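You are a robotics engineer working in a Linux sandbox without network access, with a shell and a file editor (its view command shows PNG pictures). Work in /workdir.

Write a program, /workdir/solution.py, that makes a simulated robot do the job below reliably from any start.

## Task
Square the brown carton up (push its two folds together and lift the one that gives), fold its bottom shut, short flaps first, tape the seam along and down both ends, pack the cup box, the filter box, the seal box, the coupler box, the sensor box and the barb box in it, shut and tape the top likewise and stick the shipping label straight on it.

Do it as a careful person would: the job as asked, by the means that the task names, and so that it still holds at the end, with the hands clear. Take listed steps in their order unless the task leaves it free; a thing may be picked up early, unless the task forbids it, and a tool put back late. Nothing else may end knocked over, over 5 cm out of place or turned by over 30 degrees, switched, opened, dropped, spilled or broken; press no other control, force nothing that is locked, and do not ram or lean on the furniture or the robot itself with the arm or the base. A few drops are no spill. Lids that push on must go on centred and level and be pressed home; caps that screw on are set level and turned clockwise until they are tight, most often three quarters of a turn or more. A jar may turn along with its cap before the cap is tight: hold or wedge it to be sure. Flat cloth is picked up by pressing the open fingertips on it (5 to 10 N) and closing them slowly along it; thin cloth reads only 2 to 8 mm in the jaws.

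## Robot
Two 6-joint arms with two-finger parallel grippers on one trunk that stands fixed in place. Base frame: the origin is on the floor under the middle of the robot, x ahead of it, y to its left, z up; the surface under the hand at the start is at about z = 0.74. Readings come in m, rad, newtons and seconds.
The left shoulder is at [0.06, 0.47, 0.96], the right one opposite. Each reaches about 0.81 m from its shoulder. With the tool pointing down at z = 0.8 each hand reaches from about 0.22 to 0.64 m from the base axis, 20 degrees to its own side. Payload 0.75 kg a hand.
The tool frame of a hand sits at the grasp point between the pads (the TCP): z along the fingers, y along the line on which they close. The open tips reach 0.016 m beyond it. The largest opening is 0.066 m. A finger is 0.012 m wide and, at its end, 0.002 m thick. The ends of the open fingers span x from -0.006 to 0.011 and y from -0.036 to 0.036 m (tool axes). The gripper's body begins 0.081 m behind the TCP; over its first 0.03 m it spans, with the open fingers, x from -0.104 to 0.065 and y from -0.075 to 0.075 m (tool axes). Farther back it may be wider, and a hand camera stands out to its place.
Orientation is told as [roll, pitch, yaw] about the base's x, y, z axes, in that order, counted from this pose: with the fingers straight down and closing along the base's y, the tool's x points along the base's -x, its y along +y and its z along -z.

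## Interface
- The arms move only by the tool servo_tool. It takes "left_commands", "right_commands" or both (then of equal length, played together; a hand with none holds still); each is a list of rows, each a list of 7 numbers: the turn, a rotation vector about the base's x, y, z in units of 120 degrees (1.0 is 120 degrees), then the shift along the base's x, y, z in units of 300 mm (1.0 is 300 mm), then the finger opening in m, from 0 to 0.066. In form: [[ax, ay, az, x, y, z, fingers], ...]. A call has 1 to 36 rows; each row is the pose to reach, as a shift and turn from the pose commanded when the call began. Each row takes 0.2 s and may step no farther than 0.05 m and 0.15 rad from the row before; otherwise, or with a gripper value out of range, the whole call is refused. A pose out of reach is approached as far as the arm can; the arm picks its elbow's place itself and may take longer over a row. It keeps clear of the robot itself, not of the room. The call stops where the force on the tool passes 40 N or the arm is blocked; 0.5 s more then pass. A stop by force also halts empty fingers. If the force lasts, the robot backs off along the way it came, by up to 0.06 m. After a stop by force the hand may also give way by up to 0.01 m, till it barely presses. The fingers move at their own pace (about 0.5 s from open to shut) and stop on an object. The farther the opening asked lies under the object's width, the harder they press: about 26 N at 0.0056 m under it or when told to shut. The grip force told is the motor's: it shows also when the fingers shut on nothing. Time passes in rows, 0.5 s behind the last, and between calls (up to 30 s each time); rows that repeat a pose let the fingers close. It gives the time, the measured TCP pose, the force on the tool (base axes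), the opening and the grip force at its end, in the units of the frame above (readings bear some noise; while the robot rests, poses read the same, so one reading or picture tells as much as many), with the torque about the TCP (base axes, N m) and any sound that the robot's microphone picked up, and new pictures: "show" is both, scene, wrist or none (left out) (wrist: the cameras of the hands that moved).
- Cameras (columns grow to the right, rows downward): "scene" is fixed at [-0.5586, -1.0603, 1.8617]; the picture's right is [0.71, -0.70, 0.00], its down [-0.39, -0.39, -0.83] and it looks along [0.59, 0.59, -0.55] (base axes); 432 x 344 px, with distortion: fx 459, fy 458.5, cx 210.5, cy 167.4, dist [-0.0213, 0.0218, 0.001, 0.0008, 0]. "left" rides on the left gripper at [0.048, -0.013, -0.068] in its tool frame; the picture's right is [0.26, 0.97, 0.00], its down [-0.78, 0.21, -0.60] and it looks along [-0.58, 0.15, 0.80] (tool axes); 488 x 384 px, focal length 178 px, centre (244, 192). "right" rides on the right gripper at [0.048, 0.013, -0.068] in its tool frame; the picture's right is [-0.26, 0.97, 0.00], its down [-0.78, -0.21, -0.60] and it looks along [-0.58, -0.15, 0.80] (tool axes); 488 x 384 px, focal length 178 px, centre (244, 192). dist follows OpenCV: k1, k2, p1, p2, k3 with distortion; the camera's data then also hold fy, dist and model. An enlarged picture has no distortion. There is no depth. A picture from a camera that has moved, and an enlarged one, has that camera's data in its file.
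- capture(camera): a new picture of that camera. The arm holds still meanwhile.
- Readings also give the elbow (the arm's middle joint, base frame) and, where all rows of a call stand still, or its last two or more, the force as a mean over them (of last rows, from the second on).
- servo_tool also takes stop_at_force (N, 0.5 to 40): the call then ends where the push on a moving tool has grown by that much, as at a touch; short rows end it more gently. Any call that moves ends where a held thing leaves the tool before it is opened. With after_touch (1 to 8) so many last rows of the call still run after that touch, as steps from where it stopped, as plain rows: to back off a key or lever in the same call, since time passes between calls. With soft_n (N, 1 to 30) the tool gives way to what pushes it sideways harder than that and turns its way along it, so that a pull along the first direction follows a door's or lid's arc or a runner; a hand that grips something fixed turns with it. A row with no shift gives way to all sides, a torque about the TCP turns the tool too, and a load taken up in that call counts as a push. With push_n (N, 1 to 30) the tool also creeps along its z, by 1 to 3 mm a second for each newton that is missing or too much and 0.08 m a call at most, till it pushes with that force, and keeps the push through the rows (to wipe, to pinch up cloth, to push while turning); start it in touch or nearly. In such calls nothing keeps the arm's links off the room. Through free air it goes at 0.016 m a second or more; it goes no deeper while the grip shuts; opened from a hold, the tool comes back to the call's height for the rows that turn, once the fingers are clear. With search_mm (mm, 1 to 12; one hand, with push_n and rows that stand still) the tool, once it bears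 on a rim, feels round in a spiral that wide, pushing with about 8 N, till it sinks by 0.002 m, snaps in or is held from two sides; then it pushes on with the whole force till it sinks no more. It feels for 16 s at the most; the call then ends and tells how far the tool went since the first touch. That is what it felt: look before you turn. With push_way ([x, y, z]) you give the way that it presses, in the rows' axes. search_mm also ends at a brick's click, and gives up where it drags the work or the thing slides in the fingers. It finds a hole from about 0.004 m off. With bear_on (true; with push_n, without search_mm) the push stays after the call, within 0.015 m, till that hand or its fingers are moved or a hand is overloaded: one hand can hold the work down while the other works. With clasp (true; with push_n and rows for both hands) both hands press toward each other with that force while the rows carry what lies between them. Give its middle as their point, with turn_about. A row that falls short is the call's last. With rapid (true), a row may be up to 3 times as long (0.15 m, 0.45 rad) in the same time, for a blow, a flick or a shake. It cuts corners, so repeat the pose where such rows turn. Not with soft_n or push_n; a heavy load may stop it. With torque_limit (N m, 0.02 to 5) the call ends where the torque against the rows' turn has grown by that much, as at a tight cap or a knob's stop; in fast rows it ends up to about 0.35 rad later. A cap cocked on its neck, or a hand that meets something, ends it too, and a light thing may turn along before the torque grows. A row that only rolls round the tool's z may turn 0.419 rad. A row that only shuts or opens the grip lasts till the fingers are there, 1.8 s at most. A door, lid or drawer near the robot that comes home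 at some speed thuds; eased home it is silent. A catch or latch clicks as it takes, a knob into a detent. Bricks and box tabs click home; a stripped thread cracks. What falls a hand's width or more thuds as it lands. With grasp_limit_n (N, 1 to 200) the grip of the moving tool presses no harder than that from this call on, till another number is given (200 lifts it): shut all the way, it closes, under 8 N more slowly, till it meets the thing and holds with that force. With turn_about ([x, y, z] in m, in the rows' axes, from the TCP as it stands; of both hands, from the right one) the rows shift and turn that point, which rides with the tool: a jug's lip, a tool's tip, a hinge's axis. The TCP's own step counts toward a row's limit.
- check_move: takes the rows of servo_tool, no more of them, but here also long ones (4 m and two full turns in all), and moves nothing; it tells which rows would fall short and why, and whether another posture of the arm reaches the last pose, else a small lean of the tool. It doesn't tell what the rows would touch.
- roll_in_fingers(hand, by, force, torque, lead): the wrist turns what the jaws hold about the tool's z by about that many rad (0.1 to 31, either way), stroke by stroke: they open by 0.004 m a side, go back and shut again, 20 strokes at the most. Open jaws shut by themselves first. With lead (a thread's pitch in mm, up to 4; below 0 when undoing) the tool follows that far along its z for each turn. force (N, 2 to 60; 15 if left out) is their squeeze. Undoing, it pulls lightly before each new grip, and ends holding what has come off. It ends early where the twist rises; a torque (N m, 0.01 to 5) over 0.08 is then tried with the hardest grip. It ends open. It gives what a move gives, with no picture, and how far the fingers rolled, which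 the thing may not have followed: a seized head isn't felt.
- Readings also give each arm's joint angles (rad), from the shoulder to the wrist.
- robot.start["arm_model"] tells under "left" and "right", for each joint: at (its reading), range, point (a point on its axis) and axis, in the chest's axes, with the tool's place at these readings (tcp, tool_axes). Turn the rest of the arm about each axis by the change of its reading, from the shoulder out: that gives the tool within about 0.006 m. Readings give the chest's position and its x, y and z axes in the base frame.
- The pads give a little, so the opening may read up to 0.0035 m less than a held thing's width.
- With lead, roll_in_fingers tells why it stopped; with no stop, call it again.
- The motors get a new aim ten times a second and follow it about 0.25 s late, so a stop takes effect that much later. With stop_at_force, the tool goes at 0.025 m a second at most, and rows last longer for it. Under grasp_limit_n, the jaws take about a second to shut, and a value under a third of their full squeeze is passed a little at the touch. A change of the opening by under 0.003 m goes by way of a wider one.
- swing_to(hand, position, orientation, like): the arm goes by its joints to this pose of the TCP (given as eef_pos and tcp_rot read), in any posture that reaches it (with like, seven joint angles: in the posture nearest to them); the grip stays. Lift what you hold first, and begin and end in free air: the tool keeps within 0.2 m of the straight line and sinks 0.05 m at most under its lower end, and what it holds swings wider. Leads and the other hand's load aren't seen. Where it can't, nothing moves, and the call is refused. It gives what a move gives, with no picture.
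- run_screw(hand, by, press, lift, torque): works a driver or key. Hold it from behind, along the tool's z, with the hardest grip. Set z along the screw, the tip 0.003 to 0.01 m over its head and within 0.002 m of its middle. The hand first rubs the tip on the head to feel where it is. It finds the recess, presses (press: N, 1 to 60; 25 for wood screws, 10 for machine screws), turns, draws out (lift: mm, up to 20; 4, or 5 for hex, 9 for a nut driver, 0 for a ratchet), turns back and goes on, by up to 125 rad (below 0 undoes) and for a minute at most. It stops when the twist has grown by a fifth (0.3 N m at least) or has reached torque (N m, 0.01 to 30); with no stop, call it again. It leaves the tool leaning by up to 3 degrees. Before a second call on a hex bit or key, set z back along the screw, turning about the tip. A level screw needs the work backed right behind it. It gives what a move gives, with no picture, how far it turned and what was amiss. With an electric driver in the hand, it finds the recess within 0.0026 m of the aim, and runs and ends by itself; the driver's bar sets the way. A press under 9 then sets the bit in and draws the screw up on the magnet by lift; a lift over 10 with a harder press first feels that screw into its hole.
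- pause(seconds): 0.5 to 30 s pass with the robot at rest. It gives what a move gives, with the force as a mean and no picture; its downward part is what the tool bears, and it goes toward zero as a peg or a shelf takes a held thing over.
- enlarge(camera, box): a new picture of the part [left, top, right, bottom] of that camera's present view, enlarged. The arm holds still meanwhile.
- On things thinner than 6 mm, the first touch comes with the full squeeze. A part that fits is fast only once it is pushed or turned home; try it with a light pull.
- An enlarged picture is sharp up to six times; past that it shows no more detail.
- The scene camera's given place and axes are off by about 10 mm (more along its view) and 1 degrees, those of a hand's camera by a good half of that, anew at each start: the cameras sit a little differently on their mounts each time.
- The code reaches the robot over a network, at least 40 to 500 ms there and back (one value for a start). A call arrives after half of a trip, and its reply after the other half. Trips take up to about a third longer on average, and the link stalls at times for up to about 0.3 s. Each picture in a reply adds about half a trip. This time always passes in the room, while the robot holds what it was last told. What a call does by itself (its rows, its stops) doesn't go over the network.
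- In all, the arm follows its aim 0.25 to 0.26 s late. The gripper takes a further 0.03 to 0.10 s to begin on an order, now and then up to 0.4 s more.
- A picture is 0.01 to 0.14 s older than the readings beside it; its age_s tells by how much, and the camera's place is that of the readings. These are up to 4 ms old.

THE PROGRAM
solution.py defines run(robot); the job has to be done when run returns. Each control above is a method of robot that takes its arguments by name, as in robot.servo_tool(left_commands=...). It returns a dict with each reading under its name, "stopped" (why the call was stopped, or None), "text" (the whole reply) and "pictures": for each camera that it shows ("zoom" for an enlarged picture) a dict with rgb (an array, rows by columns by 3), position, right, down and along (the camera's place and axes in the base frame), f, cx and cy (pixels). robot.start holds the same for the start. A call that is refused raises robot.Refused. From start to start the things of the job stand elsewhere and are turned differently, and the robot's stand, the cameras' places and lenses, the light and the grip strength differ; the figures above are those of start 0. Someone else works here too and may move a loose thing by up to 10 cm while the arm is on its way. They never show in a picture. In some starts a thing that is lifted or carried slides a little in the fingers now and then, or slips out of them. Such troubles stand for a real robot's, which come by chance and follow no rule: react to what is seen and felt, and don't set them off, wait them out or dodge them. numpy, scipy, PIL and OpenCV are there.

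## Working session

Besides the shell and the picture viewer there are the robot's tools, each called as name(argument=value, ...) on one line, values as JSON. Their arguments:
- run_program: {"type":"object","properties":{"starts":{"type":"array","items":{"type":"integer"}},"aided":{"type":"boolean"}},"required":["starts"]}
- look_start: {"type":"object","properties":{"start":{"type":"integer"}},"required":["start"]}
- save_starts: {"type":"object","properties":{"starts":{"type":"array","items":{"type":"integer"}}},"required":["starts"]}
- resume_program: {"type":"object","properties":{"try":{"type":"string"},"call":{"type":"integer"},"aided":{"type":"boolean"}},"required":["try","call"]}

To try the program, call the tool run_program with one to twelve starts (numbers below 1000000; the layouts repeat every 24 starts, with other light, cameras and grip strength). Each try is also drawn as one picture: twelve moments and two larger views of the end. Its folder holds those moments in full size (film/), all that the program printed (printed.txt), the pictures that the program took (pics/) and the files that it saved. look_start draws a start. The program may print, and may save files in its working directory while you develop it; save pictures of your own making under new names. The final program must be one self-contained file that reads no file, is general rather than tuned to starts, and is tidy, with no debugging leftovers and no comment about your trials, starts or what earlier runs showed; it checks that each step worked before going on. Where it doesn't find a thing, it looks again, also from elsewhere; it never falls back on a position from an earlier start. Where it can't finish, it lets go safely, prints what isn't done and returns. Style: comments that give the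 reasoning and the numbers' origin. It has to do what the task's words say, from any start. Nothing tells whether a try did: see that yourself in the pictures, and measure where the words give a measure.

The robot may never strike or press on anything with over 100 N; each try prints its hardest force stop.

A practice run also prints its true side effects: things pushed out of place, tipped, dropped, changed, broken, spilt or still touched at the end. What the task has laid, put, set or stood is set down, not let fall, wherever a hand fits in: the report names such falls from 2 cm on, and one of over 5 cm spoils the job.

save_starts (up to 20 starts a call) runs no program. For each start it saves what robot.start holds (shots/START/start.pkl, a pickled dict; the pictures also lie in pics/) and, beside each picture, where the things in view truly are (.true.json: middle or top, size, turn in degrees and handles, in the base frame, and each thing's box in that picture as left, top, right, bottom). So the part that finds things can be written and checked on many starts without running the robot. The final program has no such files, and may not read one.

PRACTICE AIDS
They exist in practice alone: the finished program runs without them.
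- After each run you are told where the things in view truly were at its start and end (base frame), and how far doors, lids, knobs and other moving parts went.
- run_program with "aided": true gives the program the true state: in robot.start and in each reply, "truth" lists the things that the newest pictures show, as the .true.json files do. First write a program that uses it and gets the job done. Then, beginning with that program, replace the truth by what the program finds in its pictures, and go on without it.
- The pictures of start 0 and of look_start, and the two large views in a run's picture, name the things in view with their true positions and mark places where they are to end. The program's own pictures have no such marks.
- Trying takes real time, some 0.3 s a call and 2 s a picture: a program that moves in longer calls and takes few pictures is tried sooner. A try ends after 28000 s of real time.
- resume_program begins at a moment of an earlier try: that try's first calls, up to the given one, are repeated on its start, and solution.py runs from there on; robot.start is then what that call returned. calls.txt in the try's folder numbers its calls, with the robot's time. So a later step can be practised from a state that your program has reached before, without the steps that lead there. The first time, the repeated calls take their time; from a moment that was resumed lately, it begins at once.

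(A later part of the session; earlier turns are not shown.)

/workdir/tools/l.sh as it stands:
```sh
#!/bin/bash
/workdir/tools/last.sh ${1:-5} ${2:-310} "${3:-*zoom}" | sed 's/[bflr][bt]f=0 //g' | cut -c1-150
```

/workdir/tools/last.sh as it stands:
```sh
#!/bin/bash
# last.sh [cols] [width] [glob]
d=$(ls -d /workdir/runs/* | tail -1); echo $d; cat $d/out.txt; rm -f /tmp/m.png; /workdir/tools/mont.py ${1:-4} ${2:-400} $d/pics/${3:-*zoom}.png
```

```bash
cd /workdir; tools/l.sh 5 320 '*'
```

```text
/workdir/runs/042_start20
jgo right [-0.9   0.21  2.37  1.17  1.56 -0.73]
[164]  r 358 -492 820 | d -1 -1 0 | F 0 -1 2 | g 29.9
     [[0.409, -0.455, 0.815], -89.0, 0, [0.814, 0.816]] [0.435, -0.455, 0.777]
[166]  r 358 -491 819 | d -1 0 -4 | F 3 -1 -8 | g 5.2
     [[0.41, -0.455, 0.819], -89.0, 1, [0.816, 0.822]] [0.436, -0.455, 0.778]
[169]  r 360 -490 827 | d 0 1 -6 | F 8 0 -17 | g 4.2
     [[0.414, -0.455, 0.824], -90.0, 5, [0.817, 0.831]] [0.436, -0.455, 0.783]
[170]  r 363 -490 836 | d 0 1 -8 | F 6 -1 -18 | g 3.3
     [[0.416, -0.455, 0.829], -91.0, 10, [0.819, 0.84]] [0.435, -0.456, 0.787]
[172]  r 365 -489 861 | d -2 1 2 | F 0 0 -2 | g 0.0
     [[0.411, -0.455, 0.841], -91.0, 61, [0.815, 0.867]] [0.424, -0.456, 0.777]
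[173]  r 374 -490 874 | d -1 0 0 | F -2 0 -2 | g 0.0
     [[0.423, -0.458, 0.847], -88.0, 35, [0.815, 0.88]] [0.424, -0.456, 0.777]
[175]  r 384 -491 893 | d 0 0 0 | F 0 1 -2 | g 0.0
     [[0.431, -0.459, 0.864], -87.0, 38, [0.829, 0.9]] [0.424, -0.456, 0.777]
[176]  r 384 -489 924 | d 0 1 0 | F 3 -2 -3 | g 0.0
     [[0.431, -0.458, 0.894], -87.0, 38, [0.859, 0.93]] [0.424, -0.456, 0.777]
[177]  r 358 -490 1014 | d 1 1 -1 | F 3 -1 -1 | g 0.0
     [[0.413, -0.46, 1.002], -92.0, 19, [0.984, 1.02]] [0.424, -0.456, 0.777]
IK short right 0.3529 [ 1.54  0.24  2.62  3.05  1.46 -1.83]
[178]  r 56 -61 982 | d -249 -11 -7 | F 1 -2 2 | g 0.0
     [[0.08, -0.015, 0.982], -59.0, 10, [0.969, 0.995]] [0.424, -0.456, 0.777]
IK short right 0.3466 [ 1.5   0.36  2.57  3.05  1.62 -1.98]
[181]  r 73 -53 979 | d -233 -3 -4 | F 0 0 1 | g 0.0
     [[0.099, -0.008, 0.985], -65.0, 14, [0.964, 1.005]] [0.424, -0.456, 0.777]
jgo left [ 0.66  0.28  1.74  1.08  0.69 -1.51]
IK short right 0.3505 [ 1.53  0.32  2.62  3.05  1.49 -1.75]
[184]  r 58 -60 955 | d -247 -11 -3 | F 1 2 -4 | g 0.0
     [[0.082, -0.015, 0.953], -58.0, 13, [0.94, 0.966]] [0.424, -0.456, 0.777]
IK short right 0.3502 [ 1.53  0.37  2.62  3.05  1.51 -1.71]
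[186]  r 59 -61 941 | d -246 -12 -3 | F 0 -2 2 | g 0.0
     [[0.082, -0.016, 0.935], -58.0, 14, [0.921, 0.95]] [0.424, -0.456, 0.777]
IK short right 0.3494 [ 1.53  0.4   2.61  3.05  1.52 -1.69]
[188]  r 58 -61 932 | d -247 -11 -2 | F 0 -2 2 | g 0.0
     [[0.08, -0.016, 0.925], -57.0, 15, [0.91, 0.94]] [0.424, -0.456, 0.777]
IK short right 0.349 [ 1.53  0.42  2.61  3.05  1.53 -1.67]
[190]  r 59 -61 925 | d -246 -12 -2 | F -1 -2 3 | g 0.0
     [[0.082, -0.017, 0.916], -57.0, 16, [0.9, 0.932]] [0.424, -0.456, 0.777]
```

View /tmp/m.png

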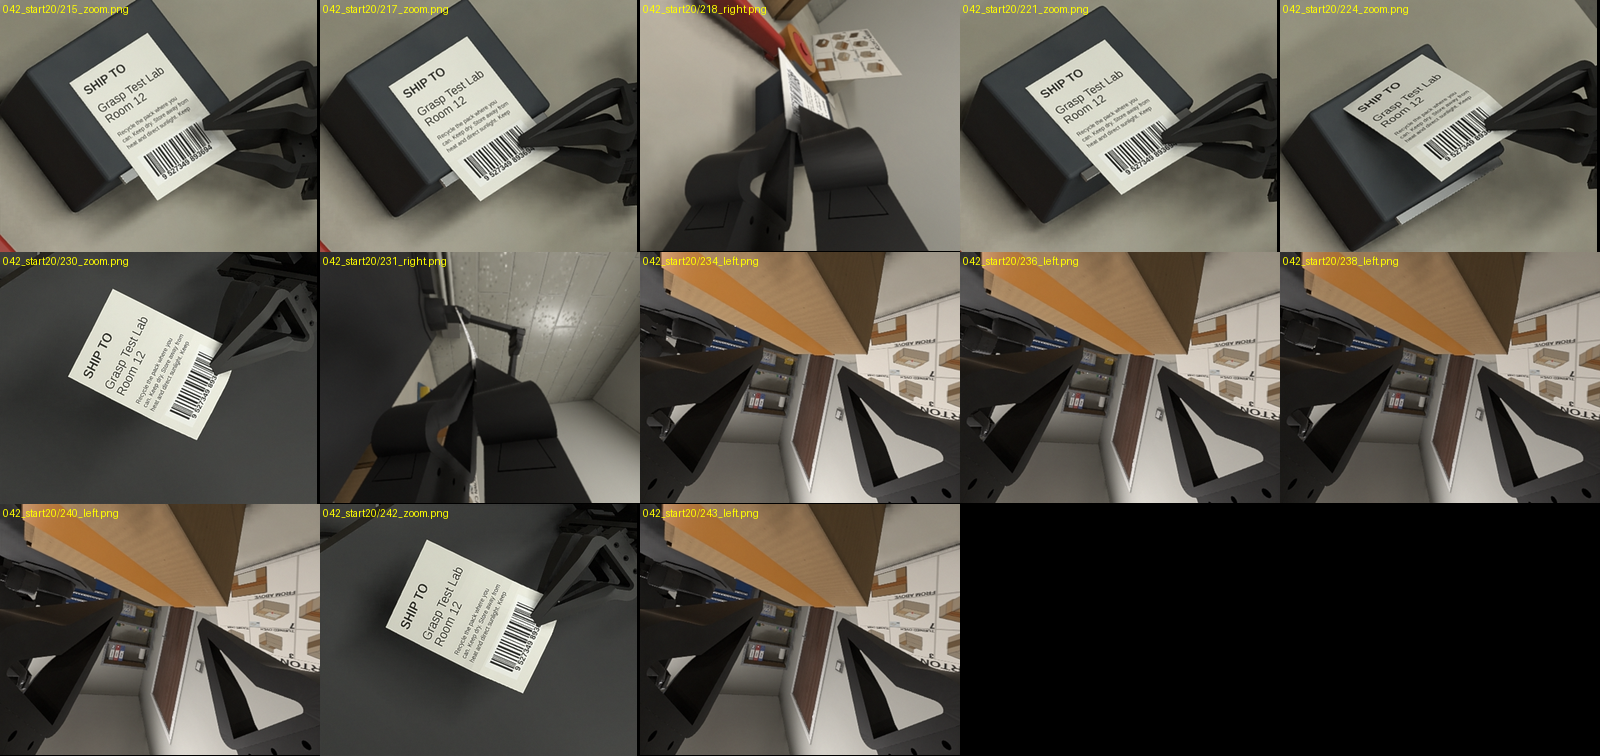

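```bash
cd /workdir; ls; cat lib.py; cat exp/common.py; ls runs | tail -50
```

```text
__pycache__
exp
lay.pkl
lib.py
pics
runs
shots
solution.py
start0
tools
import numpy as np, pickle, time
from scipy.spatial.transform import Rotation as Rot
R0=np.diag([-1.,1.,-1.])
def rv(v): return Rot.from_rotvec(np.asarray(v,float)).as_matrix()
def lg(R): return Rot.from_matrix(R).as_rotvec()
def unit(v): v=np.asarray(v,float); return v/np.linalg.norm(v)
def Rx(d): return rv([np.radians(d),0,0])
def Ry(d): return rv([0,np.radians(d),0])
def Rz(d): return rv([0,0,np.radians(d)])
def rpy2R(r): return Rot.from_euler('xyz',r).as_matrix()@R0
def R2rpy(R): return Rot.from_matrix(R@R0.T).as_euler('xyz')
def frame(z,x=None,y=None):
    z=unit(z)
    if x is not None:
        x=np.asarray(x,float); x=unit(x-z*(x@z)); y=np.cross(z,x)
    else:
        y=np.asarray(y,float); y=unit(y-z*(y@z)); x=np.cross(y,z)
    return np.c_[x,y,z]
J=[0,1,3,4,5,6]
def rod(a,t):
    K=np.array([[0,-a[2],a[1]],[a[2],0,-a[0]],[-a[1],a[0],0]])
    return np.eye(3)+np.sin(t)*K+(1-np.cos(t))*K@K
class Kin:
    def __init__(s,m,chest):
        s.at=np.array(m['at'])[J]; s.rng=np.array(m['range'])[J]
        s.pt=np.array(m['point'])[J]+chest; s.ax=np.array([unit(m['axis'][j]) for j in J])
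        s.tcp=np.array(m['tcp'])+chest
        U,_,V=np.linalg.svd(np.array(m['tool_axes']).T); s.R=U@V
    def fk(s,q,full=False):
        R=np.eye(3); t=np.zeros(3); P=[];A=[]
        for i in range(6):
            P.append(R@s.pt[i]+t); A.append(R@s.ax[i])
            r=rod(s.ax[i],q[i]-s.at[i]); t=t+R@(s.pt[i]-r@s.pt[i]); R=R@r
        if full: return R@s.tcp+t,R@s.R,np.array(P),np.array(A)
        return R@s.tcp+t,R@s.R
    def ik(s,p,R,q0,n=60):
        q=np.array(q0,float)
        for _ in range(n):
            a,B,P,A=s.fk(q,True)
            e=np.r_[p-a,0.2*lg(R@B.T)]
            if np.linalg.norm(e)<1e-5: break
            Jm=np.r_[np.cross(A,a-P).T,0.2*A.T]
            d=np.linalg.solve(Jm.T@Jm+1e-5*np.eye(6),Jm.T@e)
            d*=min(1,0.3/np.abs(d).max())
            q=np.clip(q+d,s.rng[:,0],s.rng[:,1])
        return q,np.linalg.norm(e)
H=('left','right')
class Bot:
    def __init__(s,robot):
        s.robot=robot; s.r=robot.start; s.log=[]; s.T={}
        am=robot.start.get('arm_model') or pickle.load(open('/workdir/shots/0/start.pkl','rb'))['arm_model']
        s.kin={h:Kin(am[h],np.array([0,0,0.96])) for h in H}
        s.grip={h:min(0.066,s.r[h+'_finger_gap']) if s.r[h+'_grasp_force']<5 else 0.0 for h in H}
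        s.cmd={h:s.pose(h) for h in H}
        s.take(robot.start,'start')
    def take(s,r,tag):
        if 'left_eef_pos' in r: s.r=r
        for t in r.get('truth',[]): s.T[t['name'].replace('brown carton ','')]=t
        s.log.append((tag,r,dict(s.cmd)))
        if r.get('stopped'): print('STOP',tag,r['stopped'])
        return r
    def pose(s,h): return np.array(s.r[h+'_eef_pos']),rpy2R(s.r[h+'_tcp_rot'])
    def q(s,h): return np.array(s.r[h+'_joint angles'])[J]
    def F(s,h): return np.array(s.r[h+'_contact_force'])
    def sync(s,h): s.cmd[h]=s.pose(h)
    def play(s,paths,**kw):
        """paths: hand -> list of (p,R,g), absolute commanded poses, one per row"""
        n=max(len(v) for v in paths.values())
        paths={h:list(v)+[v[-1]]*(n-len(v)) for h,v in paths.items()}
        for i in range(0,n,36):
            a={}
            for h,v in paths.items():
                p0,Rc=s.cmd[h]
                a[h+'_commands']=[[*map(float,lg(R@Rc.T)/np.radians(120)),*map(float,(p-p0)/0.3),float(g)] for p,R,g in v[i:i+36]]
            r=s.robot.servo_tool(**a,**kw)
            for h,v in paths.items():
                p,R,g=v[i:i+36][-1]; s.cmd[h]=(np.array(p),R); s.grip[h]=g
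            s.take(r,'servo')
            if r['stopped']:
                for h in paths: s.sync(h)
                break
        return r
    def go(s,left=None,right=None,step=0.03,rstep=0.12,hold=0,**kw):
        """each: list of waypoints (p,R,g) with None = keep; same number for both hands"""
        W={h:(w if isinstance(w,list) else [w]) for h,w in zip(H,(left,right)) if w is not None}
        cur={h:(*s.cmd[h],s.grip[h]) for h in W}; paths={h:[] for h in W}
        for k in range(max(len(w) for w in W.values())):
            nx={}
            for h in W:
                w=tuple(W[h][min(k,len(W[h])-1)]); w=w+(None,)*(3-len(w))
                nx[h]=tuple(c if a is None else (np.asarray(a,float)) for a,c in zip(w,cur[h]))
            n=max(max(1,int(np.ceil(max(np.linalg.norm(nx[h][0]-cur[h][0])/step,np.linalg.norm(lg(nx[h][1]@cur[h][1].T))/rstep)))) for h in W)
            for h in W:
                d=lg(nx[h][1]@cur[h][1].T)
                for i in range(1,n+1):
                    paths[h].append((cur[h][0]+(nx[h][0]-cur[h][0])*i/n,rv(d*i/n)@cur[h][1],float(nx[h][2])))
            cur=nx
        for h in W: paths[h]+= [paths[h][-1]]*hold
        return s.play(paths,**kw)
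    def swing(s,h,p,R,like=None):
        kw={}
        if like is not None: kw['like']=[float(x) for x in np.insert(like,2,0)]
        r=s.take(s.robot.swing_to(hand=h,position=[float(x) for x in p],orientation=[float(x) for x in R2rpy(R)],**kw),'swing')
        s.cmd[h]=(np.array(p,float),R)
        return r
    def cap(s,c): return s.take(s.robot.capture(camera=c),'cap_'+c)['pictures'][c]
    def zoom(s,c,half):
        import os
        if not hasattr(s,'sc'): s.sc=pickle.load(open('/workdir/shots/%s/start.pkl'%os.getcwd().split('start')[-1],'rb'))['pictures']['scene']
        p=s.sc
        v=np.asarray(c)-p['position']; z=v@p['along']; u=p['cx']+p['f']*(v@p['right'])/z; w=p['cy']+p['f']*(v@p['down'])/z
        h=half*p['f']/z
        return s.take(s.robot.enlarge(camera='scene',box=[int(max(0,u-h)),int(max(0,w-h*.8)),int(min(432,u+h)),int(min(344,w+h*.8))]),'zoom_scene')
    def show(s,h,tag=''):
        p,R=s.pose(h)
        print(tag,h,'t %.1f'%s.r['t'],'p',p.round(4),'p-cmd mm',((p-s.cmd[h][0])*1e3).round(1),'rot-cmd',np.degrees(lg(R@s.cmd[h][1].T)).round(1),'F',s.F(h),'T',s.r[h+'_wrist_torque'],'gap',s.r[h+'_finger_gap'],s.r[h+'_grasp_force'])
    def save(s,name='log.pkl'): pickle.dump(s.log,open(name,'wb'))
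np.set_printoptions(suppress=True,linewidth=200)
DQ={20:{'left':[1.64,0.64,-0.64,-1.72,-1.74,-2.09],'right':[-2.1,-0.23,0.68,3.32,2.3,3.22]},
    19:{'left':[-1.29,0.1,0.36,2.2,0.2,-0.23],'right':[1.66,0.2,0.55,-3.1,-3.25,0.4]}}
class CBot(Bot):
    """works in true coordinates"""
    def __init__(s,robot,dq,state=None):
        import sys
        sys.stdout=open('out.txt','w',buffering=1)
        import shutil; shutil.copy('/workdir/solution.py','sol.py')
        s.dq={h:np.radians(dq[h]) for h in H}; s.n=-1; s.states={}
        s.rc={};s.qc={}
        super().__init__(robot)
        for h in H: s.sync(h)
        if state:
            s.cmd,s.rc,s.qc,s.grip,T=pickle.load(open('/workdir/runs/%s/states.pkl'%state[0],'rb'))[state[1]]; s.n=state[1]
            s.T={**T,**s.T}
    def take(s,r,tag):
        r=super().take(r,tag); s.n+=1
        s.states[s.n]=(dict(s.cmd),dict(s.rc),dict(s.qc),dict(s.grip),dict(s.T))
        pickle.dump(s.states,open('states.pkl','wb'))
        ex=[l for l in r['text'].split('\n') if not l.startswith(('left','right','chest','t:','stop','taken')) and 'times;' not in l]
        if ex and ex!=['']: print('  [%d]'%s.n,ex)
        return r
    def pose(s,h): return s.kin[h].fk(s.q(h)+s.dq[h])
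    def sync(s,h): s.cmd[h]=s.pose(h); s.rc[h]=s.kin[h].fk(s.q(h)); s.qc[h]=s.q(h)+s.dq[h]
    def play(s,paths,**kw):
        n=max(len(v) for v in paths.values())
        paths={h:list(v)+[v[-1]]*(n-len(v)) for h,v in paths.items()}
        for i in range(0,n,36):
            a={}
            for h,v in paths.items():
                p0,Rc=s.rc[h]; rows=[]; worst=0
                for p,R,g in v[i:i+36]:
                    q,e=s.kin[h].ik(p,R,s.qc[h]); worst=max(worst,e); s.qc[h]=q
                    a1,B1=s.kin[h].fk(q); a2,B2=s.kin[h].fk(q-s.dq[h])
                    pr,Rr=p+a2-a1,B2@B1.T@R
                    rows.append([*map(float,lg(Rr@Rc.T)/np.radians(120)),*map(float,(pr-p0)/0.3),float(g)])
                if worst>1e-3: print('IK short',h,round(worst,4),q.round(2))
                s.rc[h]=(pr,Rr); s.cmd[h]=(np.array(p),R); s.grip[h]=g
                a[h+'_commands']=rows
            r=s.robot.servo_tool(**a,**kw)
            if r['stopped']:
                s.r=r
                for h in paths: s.sync(h)
            s.take(r,'servo')
            if r['stopped']: break
        return r
    def swing(s,h,p,R,like=None):
        q,e=s.kin[h].ik(np.array(p,float),R,s.qc[h] if like is None else like,200)
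        if e>1e-3: print('IK short swing',h,e,q)
        pr,Rr=s.kin[h].fk(q-s.dq[h])
        s.cmd[h]=(np.array(p,float),R); s.rc[h]=(pr,Rr); s.qc[h]=q
        return s.take(s.robot.swing_to(hand=h,position=[float(x) for x in pr],orientation=[float(x) for x in R2rpy(Rr)],like=[float(x) for x in np.insert(q,2,0)]),'swing')
    def show(s,h,tag=''):
        p,R=s.pose(h)
        print('[%d]'%s.n,tag,h[0],p.round(3),'d',((p-s.cmd[h][0])*1e3).round(0),np.degrees(lg(R@s.cmd[h][1].T)).round(1),'F',s.F(h).round(0),'T',s.r[h+'_wrist_torque'],'g',s.r[h+'_finger_gap'],round(s.r[h+'_grasp_force']))
    def tr(s,tag=''):
        o=[]
        for t in s.log[-1][1].get('truth',[]):
            n=t['name']
            if 'now' in t: o.append(''.join(w[0] for w in n.split()[2:])+'=%d'%t['now'])
            elif n in('brown carton','red tape gun'): o.append('%s %s y%d t%d'%(n[-3:],t['centre'],t['yaw'],t['tilt']))
        print('[%d] t%.0f'%(s.n,s.r['t']),tag,' '.join(sorted(o)))
L1,L2,L3,BEND=0.3059,0.3001,0.1997,0.1974
MT=np.array([[0,0,1.],[0,1,0],[-1,0,0]])
LO=np.array([-3.054,-1.815,0.035,-3.054,-1.832,-3.054]); HI=np.array([3.054,1.221,3.106,3.054,2.199,3.054])
def aik(h,p,R,flip=False):
    sg=-1 if h=='left' else 1
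    w=p-L3*R[:,2]-[0.06,-sg*0.47,0.96]; q1=np.arctan2(w[1],w[0]); r=np.hypot(w[0],w[1]); d=np.hypot(r,w[2])
    if d>L1+L2: return None
    up=np.arctan2(r,w[2])-np.arccos((L1*L1+d*d-L2*L2)/(2*L1*d)); e=np.pi-np.arccos((L1*L1+L2*L2-d*d)/(2*L1*L2))
    W=(rv([0,0,q1])@rv([0,up+e-np.pi/2,0])).T@R@MT.T
    k=-1 if flip else 1
    return np.array([sg*q1,up-BEND,e+BEND,sg*np.arctan2(k*W[1,0],-k*W[2,0]),k*np.arccos(np.clip(W[0,0],-1,1)),sg*np.arctan2(k*W[0,1],k*W[0,2])])
def jgo(b,rstep=0.1,**kw):
    paths={}
    for h in H:
        if h in kw:
            w=kw.pop(h); q=aik(h,np.array(w[0],float),w[1]); q0=b.qc[h]; g=w[2] if len(w)>2 else b.grip[h]
            print('jgo',h,q.round(2))
            n=int(np.abs(q-q0).sum()/rstep*0.8)+2
            paths[h]=[(*b.kin[h].fk(q0+(q-q0)*i/n),g) for i in range(1,n+1)]
    return b.play(paths,**kw)
def tip(p,R): return p-0.016*R[:,2]
def gun(p,s,al,beta=49,off=(-0.19,0.034,-0.007)):
    s=unit(s); z=np.array([0,0,1.]); a=np.radians(al)
    x=-(np.cos(a)*z+np.sin(a)*s); y=-(np.cos(a)*s-np.sin(a)*z); G=np.c_[x,y,np.cross(x,y)]
    return np.array(p)+G@off,G@Ry(-beta)@R0@Rz(180)
up=np.array([0,0,1.])
SAG=np.array([0,2.8,3.4,15,10,15])*1e-3; FR0=np.array([4.9,3.5,4.5,2.5,2.5,5])*1e-3; FR1=np.array([0,1.1,1.0,1,1,0])*1e-3
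COMP=np.array([15,5.5,5.5,15,10,45])*1e-3
class FBot(CBot):
    def __init__(s,robot,dq,state=None):
        s.fo={}; s.qm={}; s.f={h:np.zeros(3) for h in H}; s.sg={h:np.zeros(6) for h in H}; s.load={h:None for h in H}
        super().__init__(robot,dq,state)
        import os
        if state and os.path.exists('/workdir/runs/%s/st2.pkl'%state[0]): s.f,s.sg,s.load=pickle.load(open('/workdir/runs/%s/st2.pkl'%state[0],'rb'))[state[1]]
    def take(s,r,tag):
        r=super().take(r,tag); s.__dict__.setdefault('st2',{})[s.n]=(dict(s.f),dict(s.sg),dict(s.load)); pickle.dump(s.st2,open('st2.pkl','wb'))
        if r.get('stopped'): raise SystemExit
        return r
    def show(s,h,tag=''):
        p,R=s.pose(h); f=lambda v:' '.join('%d'%round(x) for x in v)
        print('[%d]'%s.n,tag,h[0],f(p*1e3),'| d',f((p-s.cmd[h][0])*1e3),'| F',f(s.F(h)),'| g %.1f'%(s.r[h+'_finger_gap']*1e3))
    def ff(s,h,q):
        p,R,P,A=s.kin[h].fk(q,True); w=p-0.2*R[:,2]; g=np.array([0,0,-9.81])
        ms=[(1,0.79,P[1]+0.68*(P[2]-P[1])),(2,0.73,P[2]+0.6*(w-P[2])),(5,0.7,w+0.09*R[:,2]-0.005*R[:,0])]
        X=np.cross(A,p+R@s.fo.get(h,np.zeros(3))-P)@s.f[h]
        if s.load[h]: X=X-np.cross(A,p+R@s.load[h][1]-P)@g*s.load[h][0]
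        G=np.array([sum(A[j]@np.cross(c-P[j],m*g) for i,m,c in ms if i>=j) for j in range(6)])
        s.sg[h]=np.clip(s.sg[h]+(q-s.qc[h])/0.002,-1,1)
        return q-s.dq[h]-SAG*G+COMP*X+s.sg[h]*(FR0+FR1*abs(G-X))
    def play(s,paths,F={},**kw):
        f0=dict(s.f)
        n=max(len(v) for v in paths.values())
        paths={h:list(v)+[v[-1]]*(n-len(v)) for h,v in paths.items()}
        for i in range(0,n,36):
            a={}
            for h,v in paths.items():
                p0,Rc=s.rc[h]; rows=[]; worst=0
                for k,(p,R,g) in enumerate(v[i:i+36]):
                    if h in F: s.f[h]=f0[h]+(np.array(F[h],float)-f0[h])*(i+k+1)/n
                    q,e=s.kin[h].ik(p,R,s.qc[h]); worst=max(worst,e)
                    s.qm[h]=s.ff(h,q); pr,Rr=s.kin[h].fk(s.qm[h]); s.qc[h]=q
                    rows.append([*map(float,lg(Rr@Rc.T)/np.radians(120)),*map(float,(pr-p0)/0.3),float(g)])
                if worst>1e-3: print('IK short',h,round(worst,4),q.round(2))
                s.rc[h]=(pr,Rr); s.cmd[h]=(np.array(p),R); s.grip[h]=g
                a[h+'_commands']=rows
            r=s.robot.servo_tool(**a,**kw)
            if r['stopped']:
                s.r=r
                for h in paths: s.sync(h)
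            s.take(r,'servo')
            if r['stopped']: break
        return r
    def home(s):
        for h,y in zip(H,(.25,-.2)):
            p=np.array([.40,y,0.95]); R=Ry(-15)@R0
            s.swing(h,p,R,like=aik(h,p,R))
from lib import *
def rad(d): return np.radians(d)
def cs(d): return np.cos(rad(d))
def sn(d): return np.sin(rad(d))
def drag(b,to):
    t=b.T['brown carton']; c=np.array(t['centre']); yaw=t['yaw']+90
    def at(c,yaw,z):
        Z=Rz(yaw); o={}
        for h,y,k in (('left',0.06,-1),('right',-0.08,1)):
            R=Z@Rx(k*25)@Ry(-15)@R0; p=c+Z@[0,y,0]; p[2]=z; o[h]=(tip(p,R),R,0.0)
        return o
    b.go(**at(c,yaw,.80)); b.go(**at(c,yaw,.746),step=.015); b.show('left'); b.show('right')
    b.go(**at(np.array([*to,0]),0,.746),step=.01,rstep=.04); b.tr()
    b.go(**at(np.array([*to,0]),0,.82)); b.show('left'); b.show('right'); b.tr()
def fork(O,u,th,psi,g=0.03,push=0.0,down=0.0):
    C=O+(0.22+0.16*cs(th))*u+(0.16*sn(th)+0.003)*up
    z=-cs(psi)*u-sn(psi)*up; y=-sn(psi)*u+cs(psi)*up
    if th>psi: Lw=C-g*cs(psi)/sn(th)*(cs(th)*u+sn(th)*up)
    else: Lw=C+np.interp(th,[5,psi],[0.011,g*cs(psi)/sn(psi)])*z
    R=frame(z,y=y)
    d=unit(O-C) if th>5 else -u
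    return tip(Lw+g/2*y+push*d-down*up,R),R,g
I=np.interp
def walls(b):
    T={t['name'].replace('brown carton','').strip():t for t in b.log[-1][1]['truth']}
    print('   ',{k[:1]:T[k]['centre'] for k in ('','back wall','left wall','right wall') if k in T})
def both(b,L,**kw): return b.go(**{h:[x[h] for x in L] for h in H if h in L[0]},**kw)
class Box:
    def __init__(q,c,az,top):
        q.s=np.array([cs(az),sn(az),0]); q.n=np.cross(q.s,up); q.c=np.r_[c[:2],top]
    def P(q,a,n,z): return q.c+a*q.s+n*q.n+z*up
    def V(q,a,n,z): return a*q.s+n*q.n+z*up
    def R(q,ls,ln,x): return frame(-q.V(np.tan(rad(ls)),np.tan(rad(ln)),1),x=x)
def finger(p,R,g,side):
    """TCP pose that puts the fingertip on the given side (world direction) at p"""
    y=R[:,1]*np.sign(R[:,1]@side); return tip(p-y*(g/2+.001),R),R,g
def fest(b,h):
    q=b.q(h)+b.dq[h]; p,R,P,A=b.kin[h].fk(q,True); Jv=np.cross(A,p-P).T
    return b.f[h]+np.linalg.solve(Jv*COMP@Jv.T,b.cmd[h][0]-p)
def sarc(B,k,a,r,d=0,n=0): return B.P(k*(.1115-r*sn(a)+(.003+d)*cs(a)),n,-.0055+r*cs(a)+(.003+d)*sn(a))
def larc(B,k,a,r,d=0,x=0): return B.P(x,k*(.0815-r*sn(a)+d*cs(a)),r*cs(a)+d*sn(a))
Z3=np.zeros(3)
def gunpose(b,pr=0):
    """roller centre and gun axes in the tool frame, from the truth"""
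    g=b.T['red tape gun']; p,R=b.pose('right'); c=np.array(g['centre']); h=np.array(g['handles'][0])
    y=-R[:,1]; v=c-h; x=unit(v-(v@y)*y); G=np.c_[x,y,np.cross(x,y)]
    ro=c+G@[.1415,-.0505,0]
    o,Gt=R.T@(ro-p),R.T@G
    if pr: print('gun in tool',o.round(4),'beta',np.degrees(np.arcsin(Gt[2,0])).round(1),'tcp in gun',(-Gt.T@o).round(4),'vy',round(v@y,4))
    return o,Gt
def gunat(gp,p,s,al):
    o,Gt=gp; x=-(cs(al)*up+sn(al)*s); y=-(cs(al)*s-sn(al)*up); G=np.c_[x,y,np.cross(x,y)]; R=G@Gt.T
    return p-R@o,R
003_start9
004_start15
004_start18
004_start2
004_start7
005_start20
006_start19
006_start20
007_start20
008_start20
009_start20
010_start20
011_start20
012_start20
013_start20
014_start20
015_start20
016_start20
017_start20
018_start20
019_start20
019_start7
020_start20
021_start20
022_start20
023_start20
024_start20
025_start20
026_start20
027_start20
028_start20
029_start20
030_start20
031_start20
032_start20
033_start20
034_start20
035_start20
036_start20
037_start20
038_start20
039_start20
040_start20
041_start20
042_start20
```

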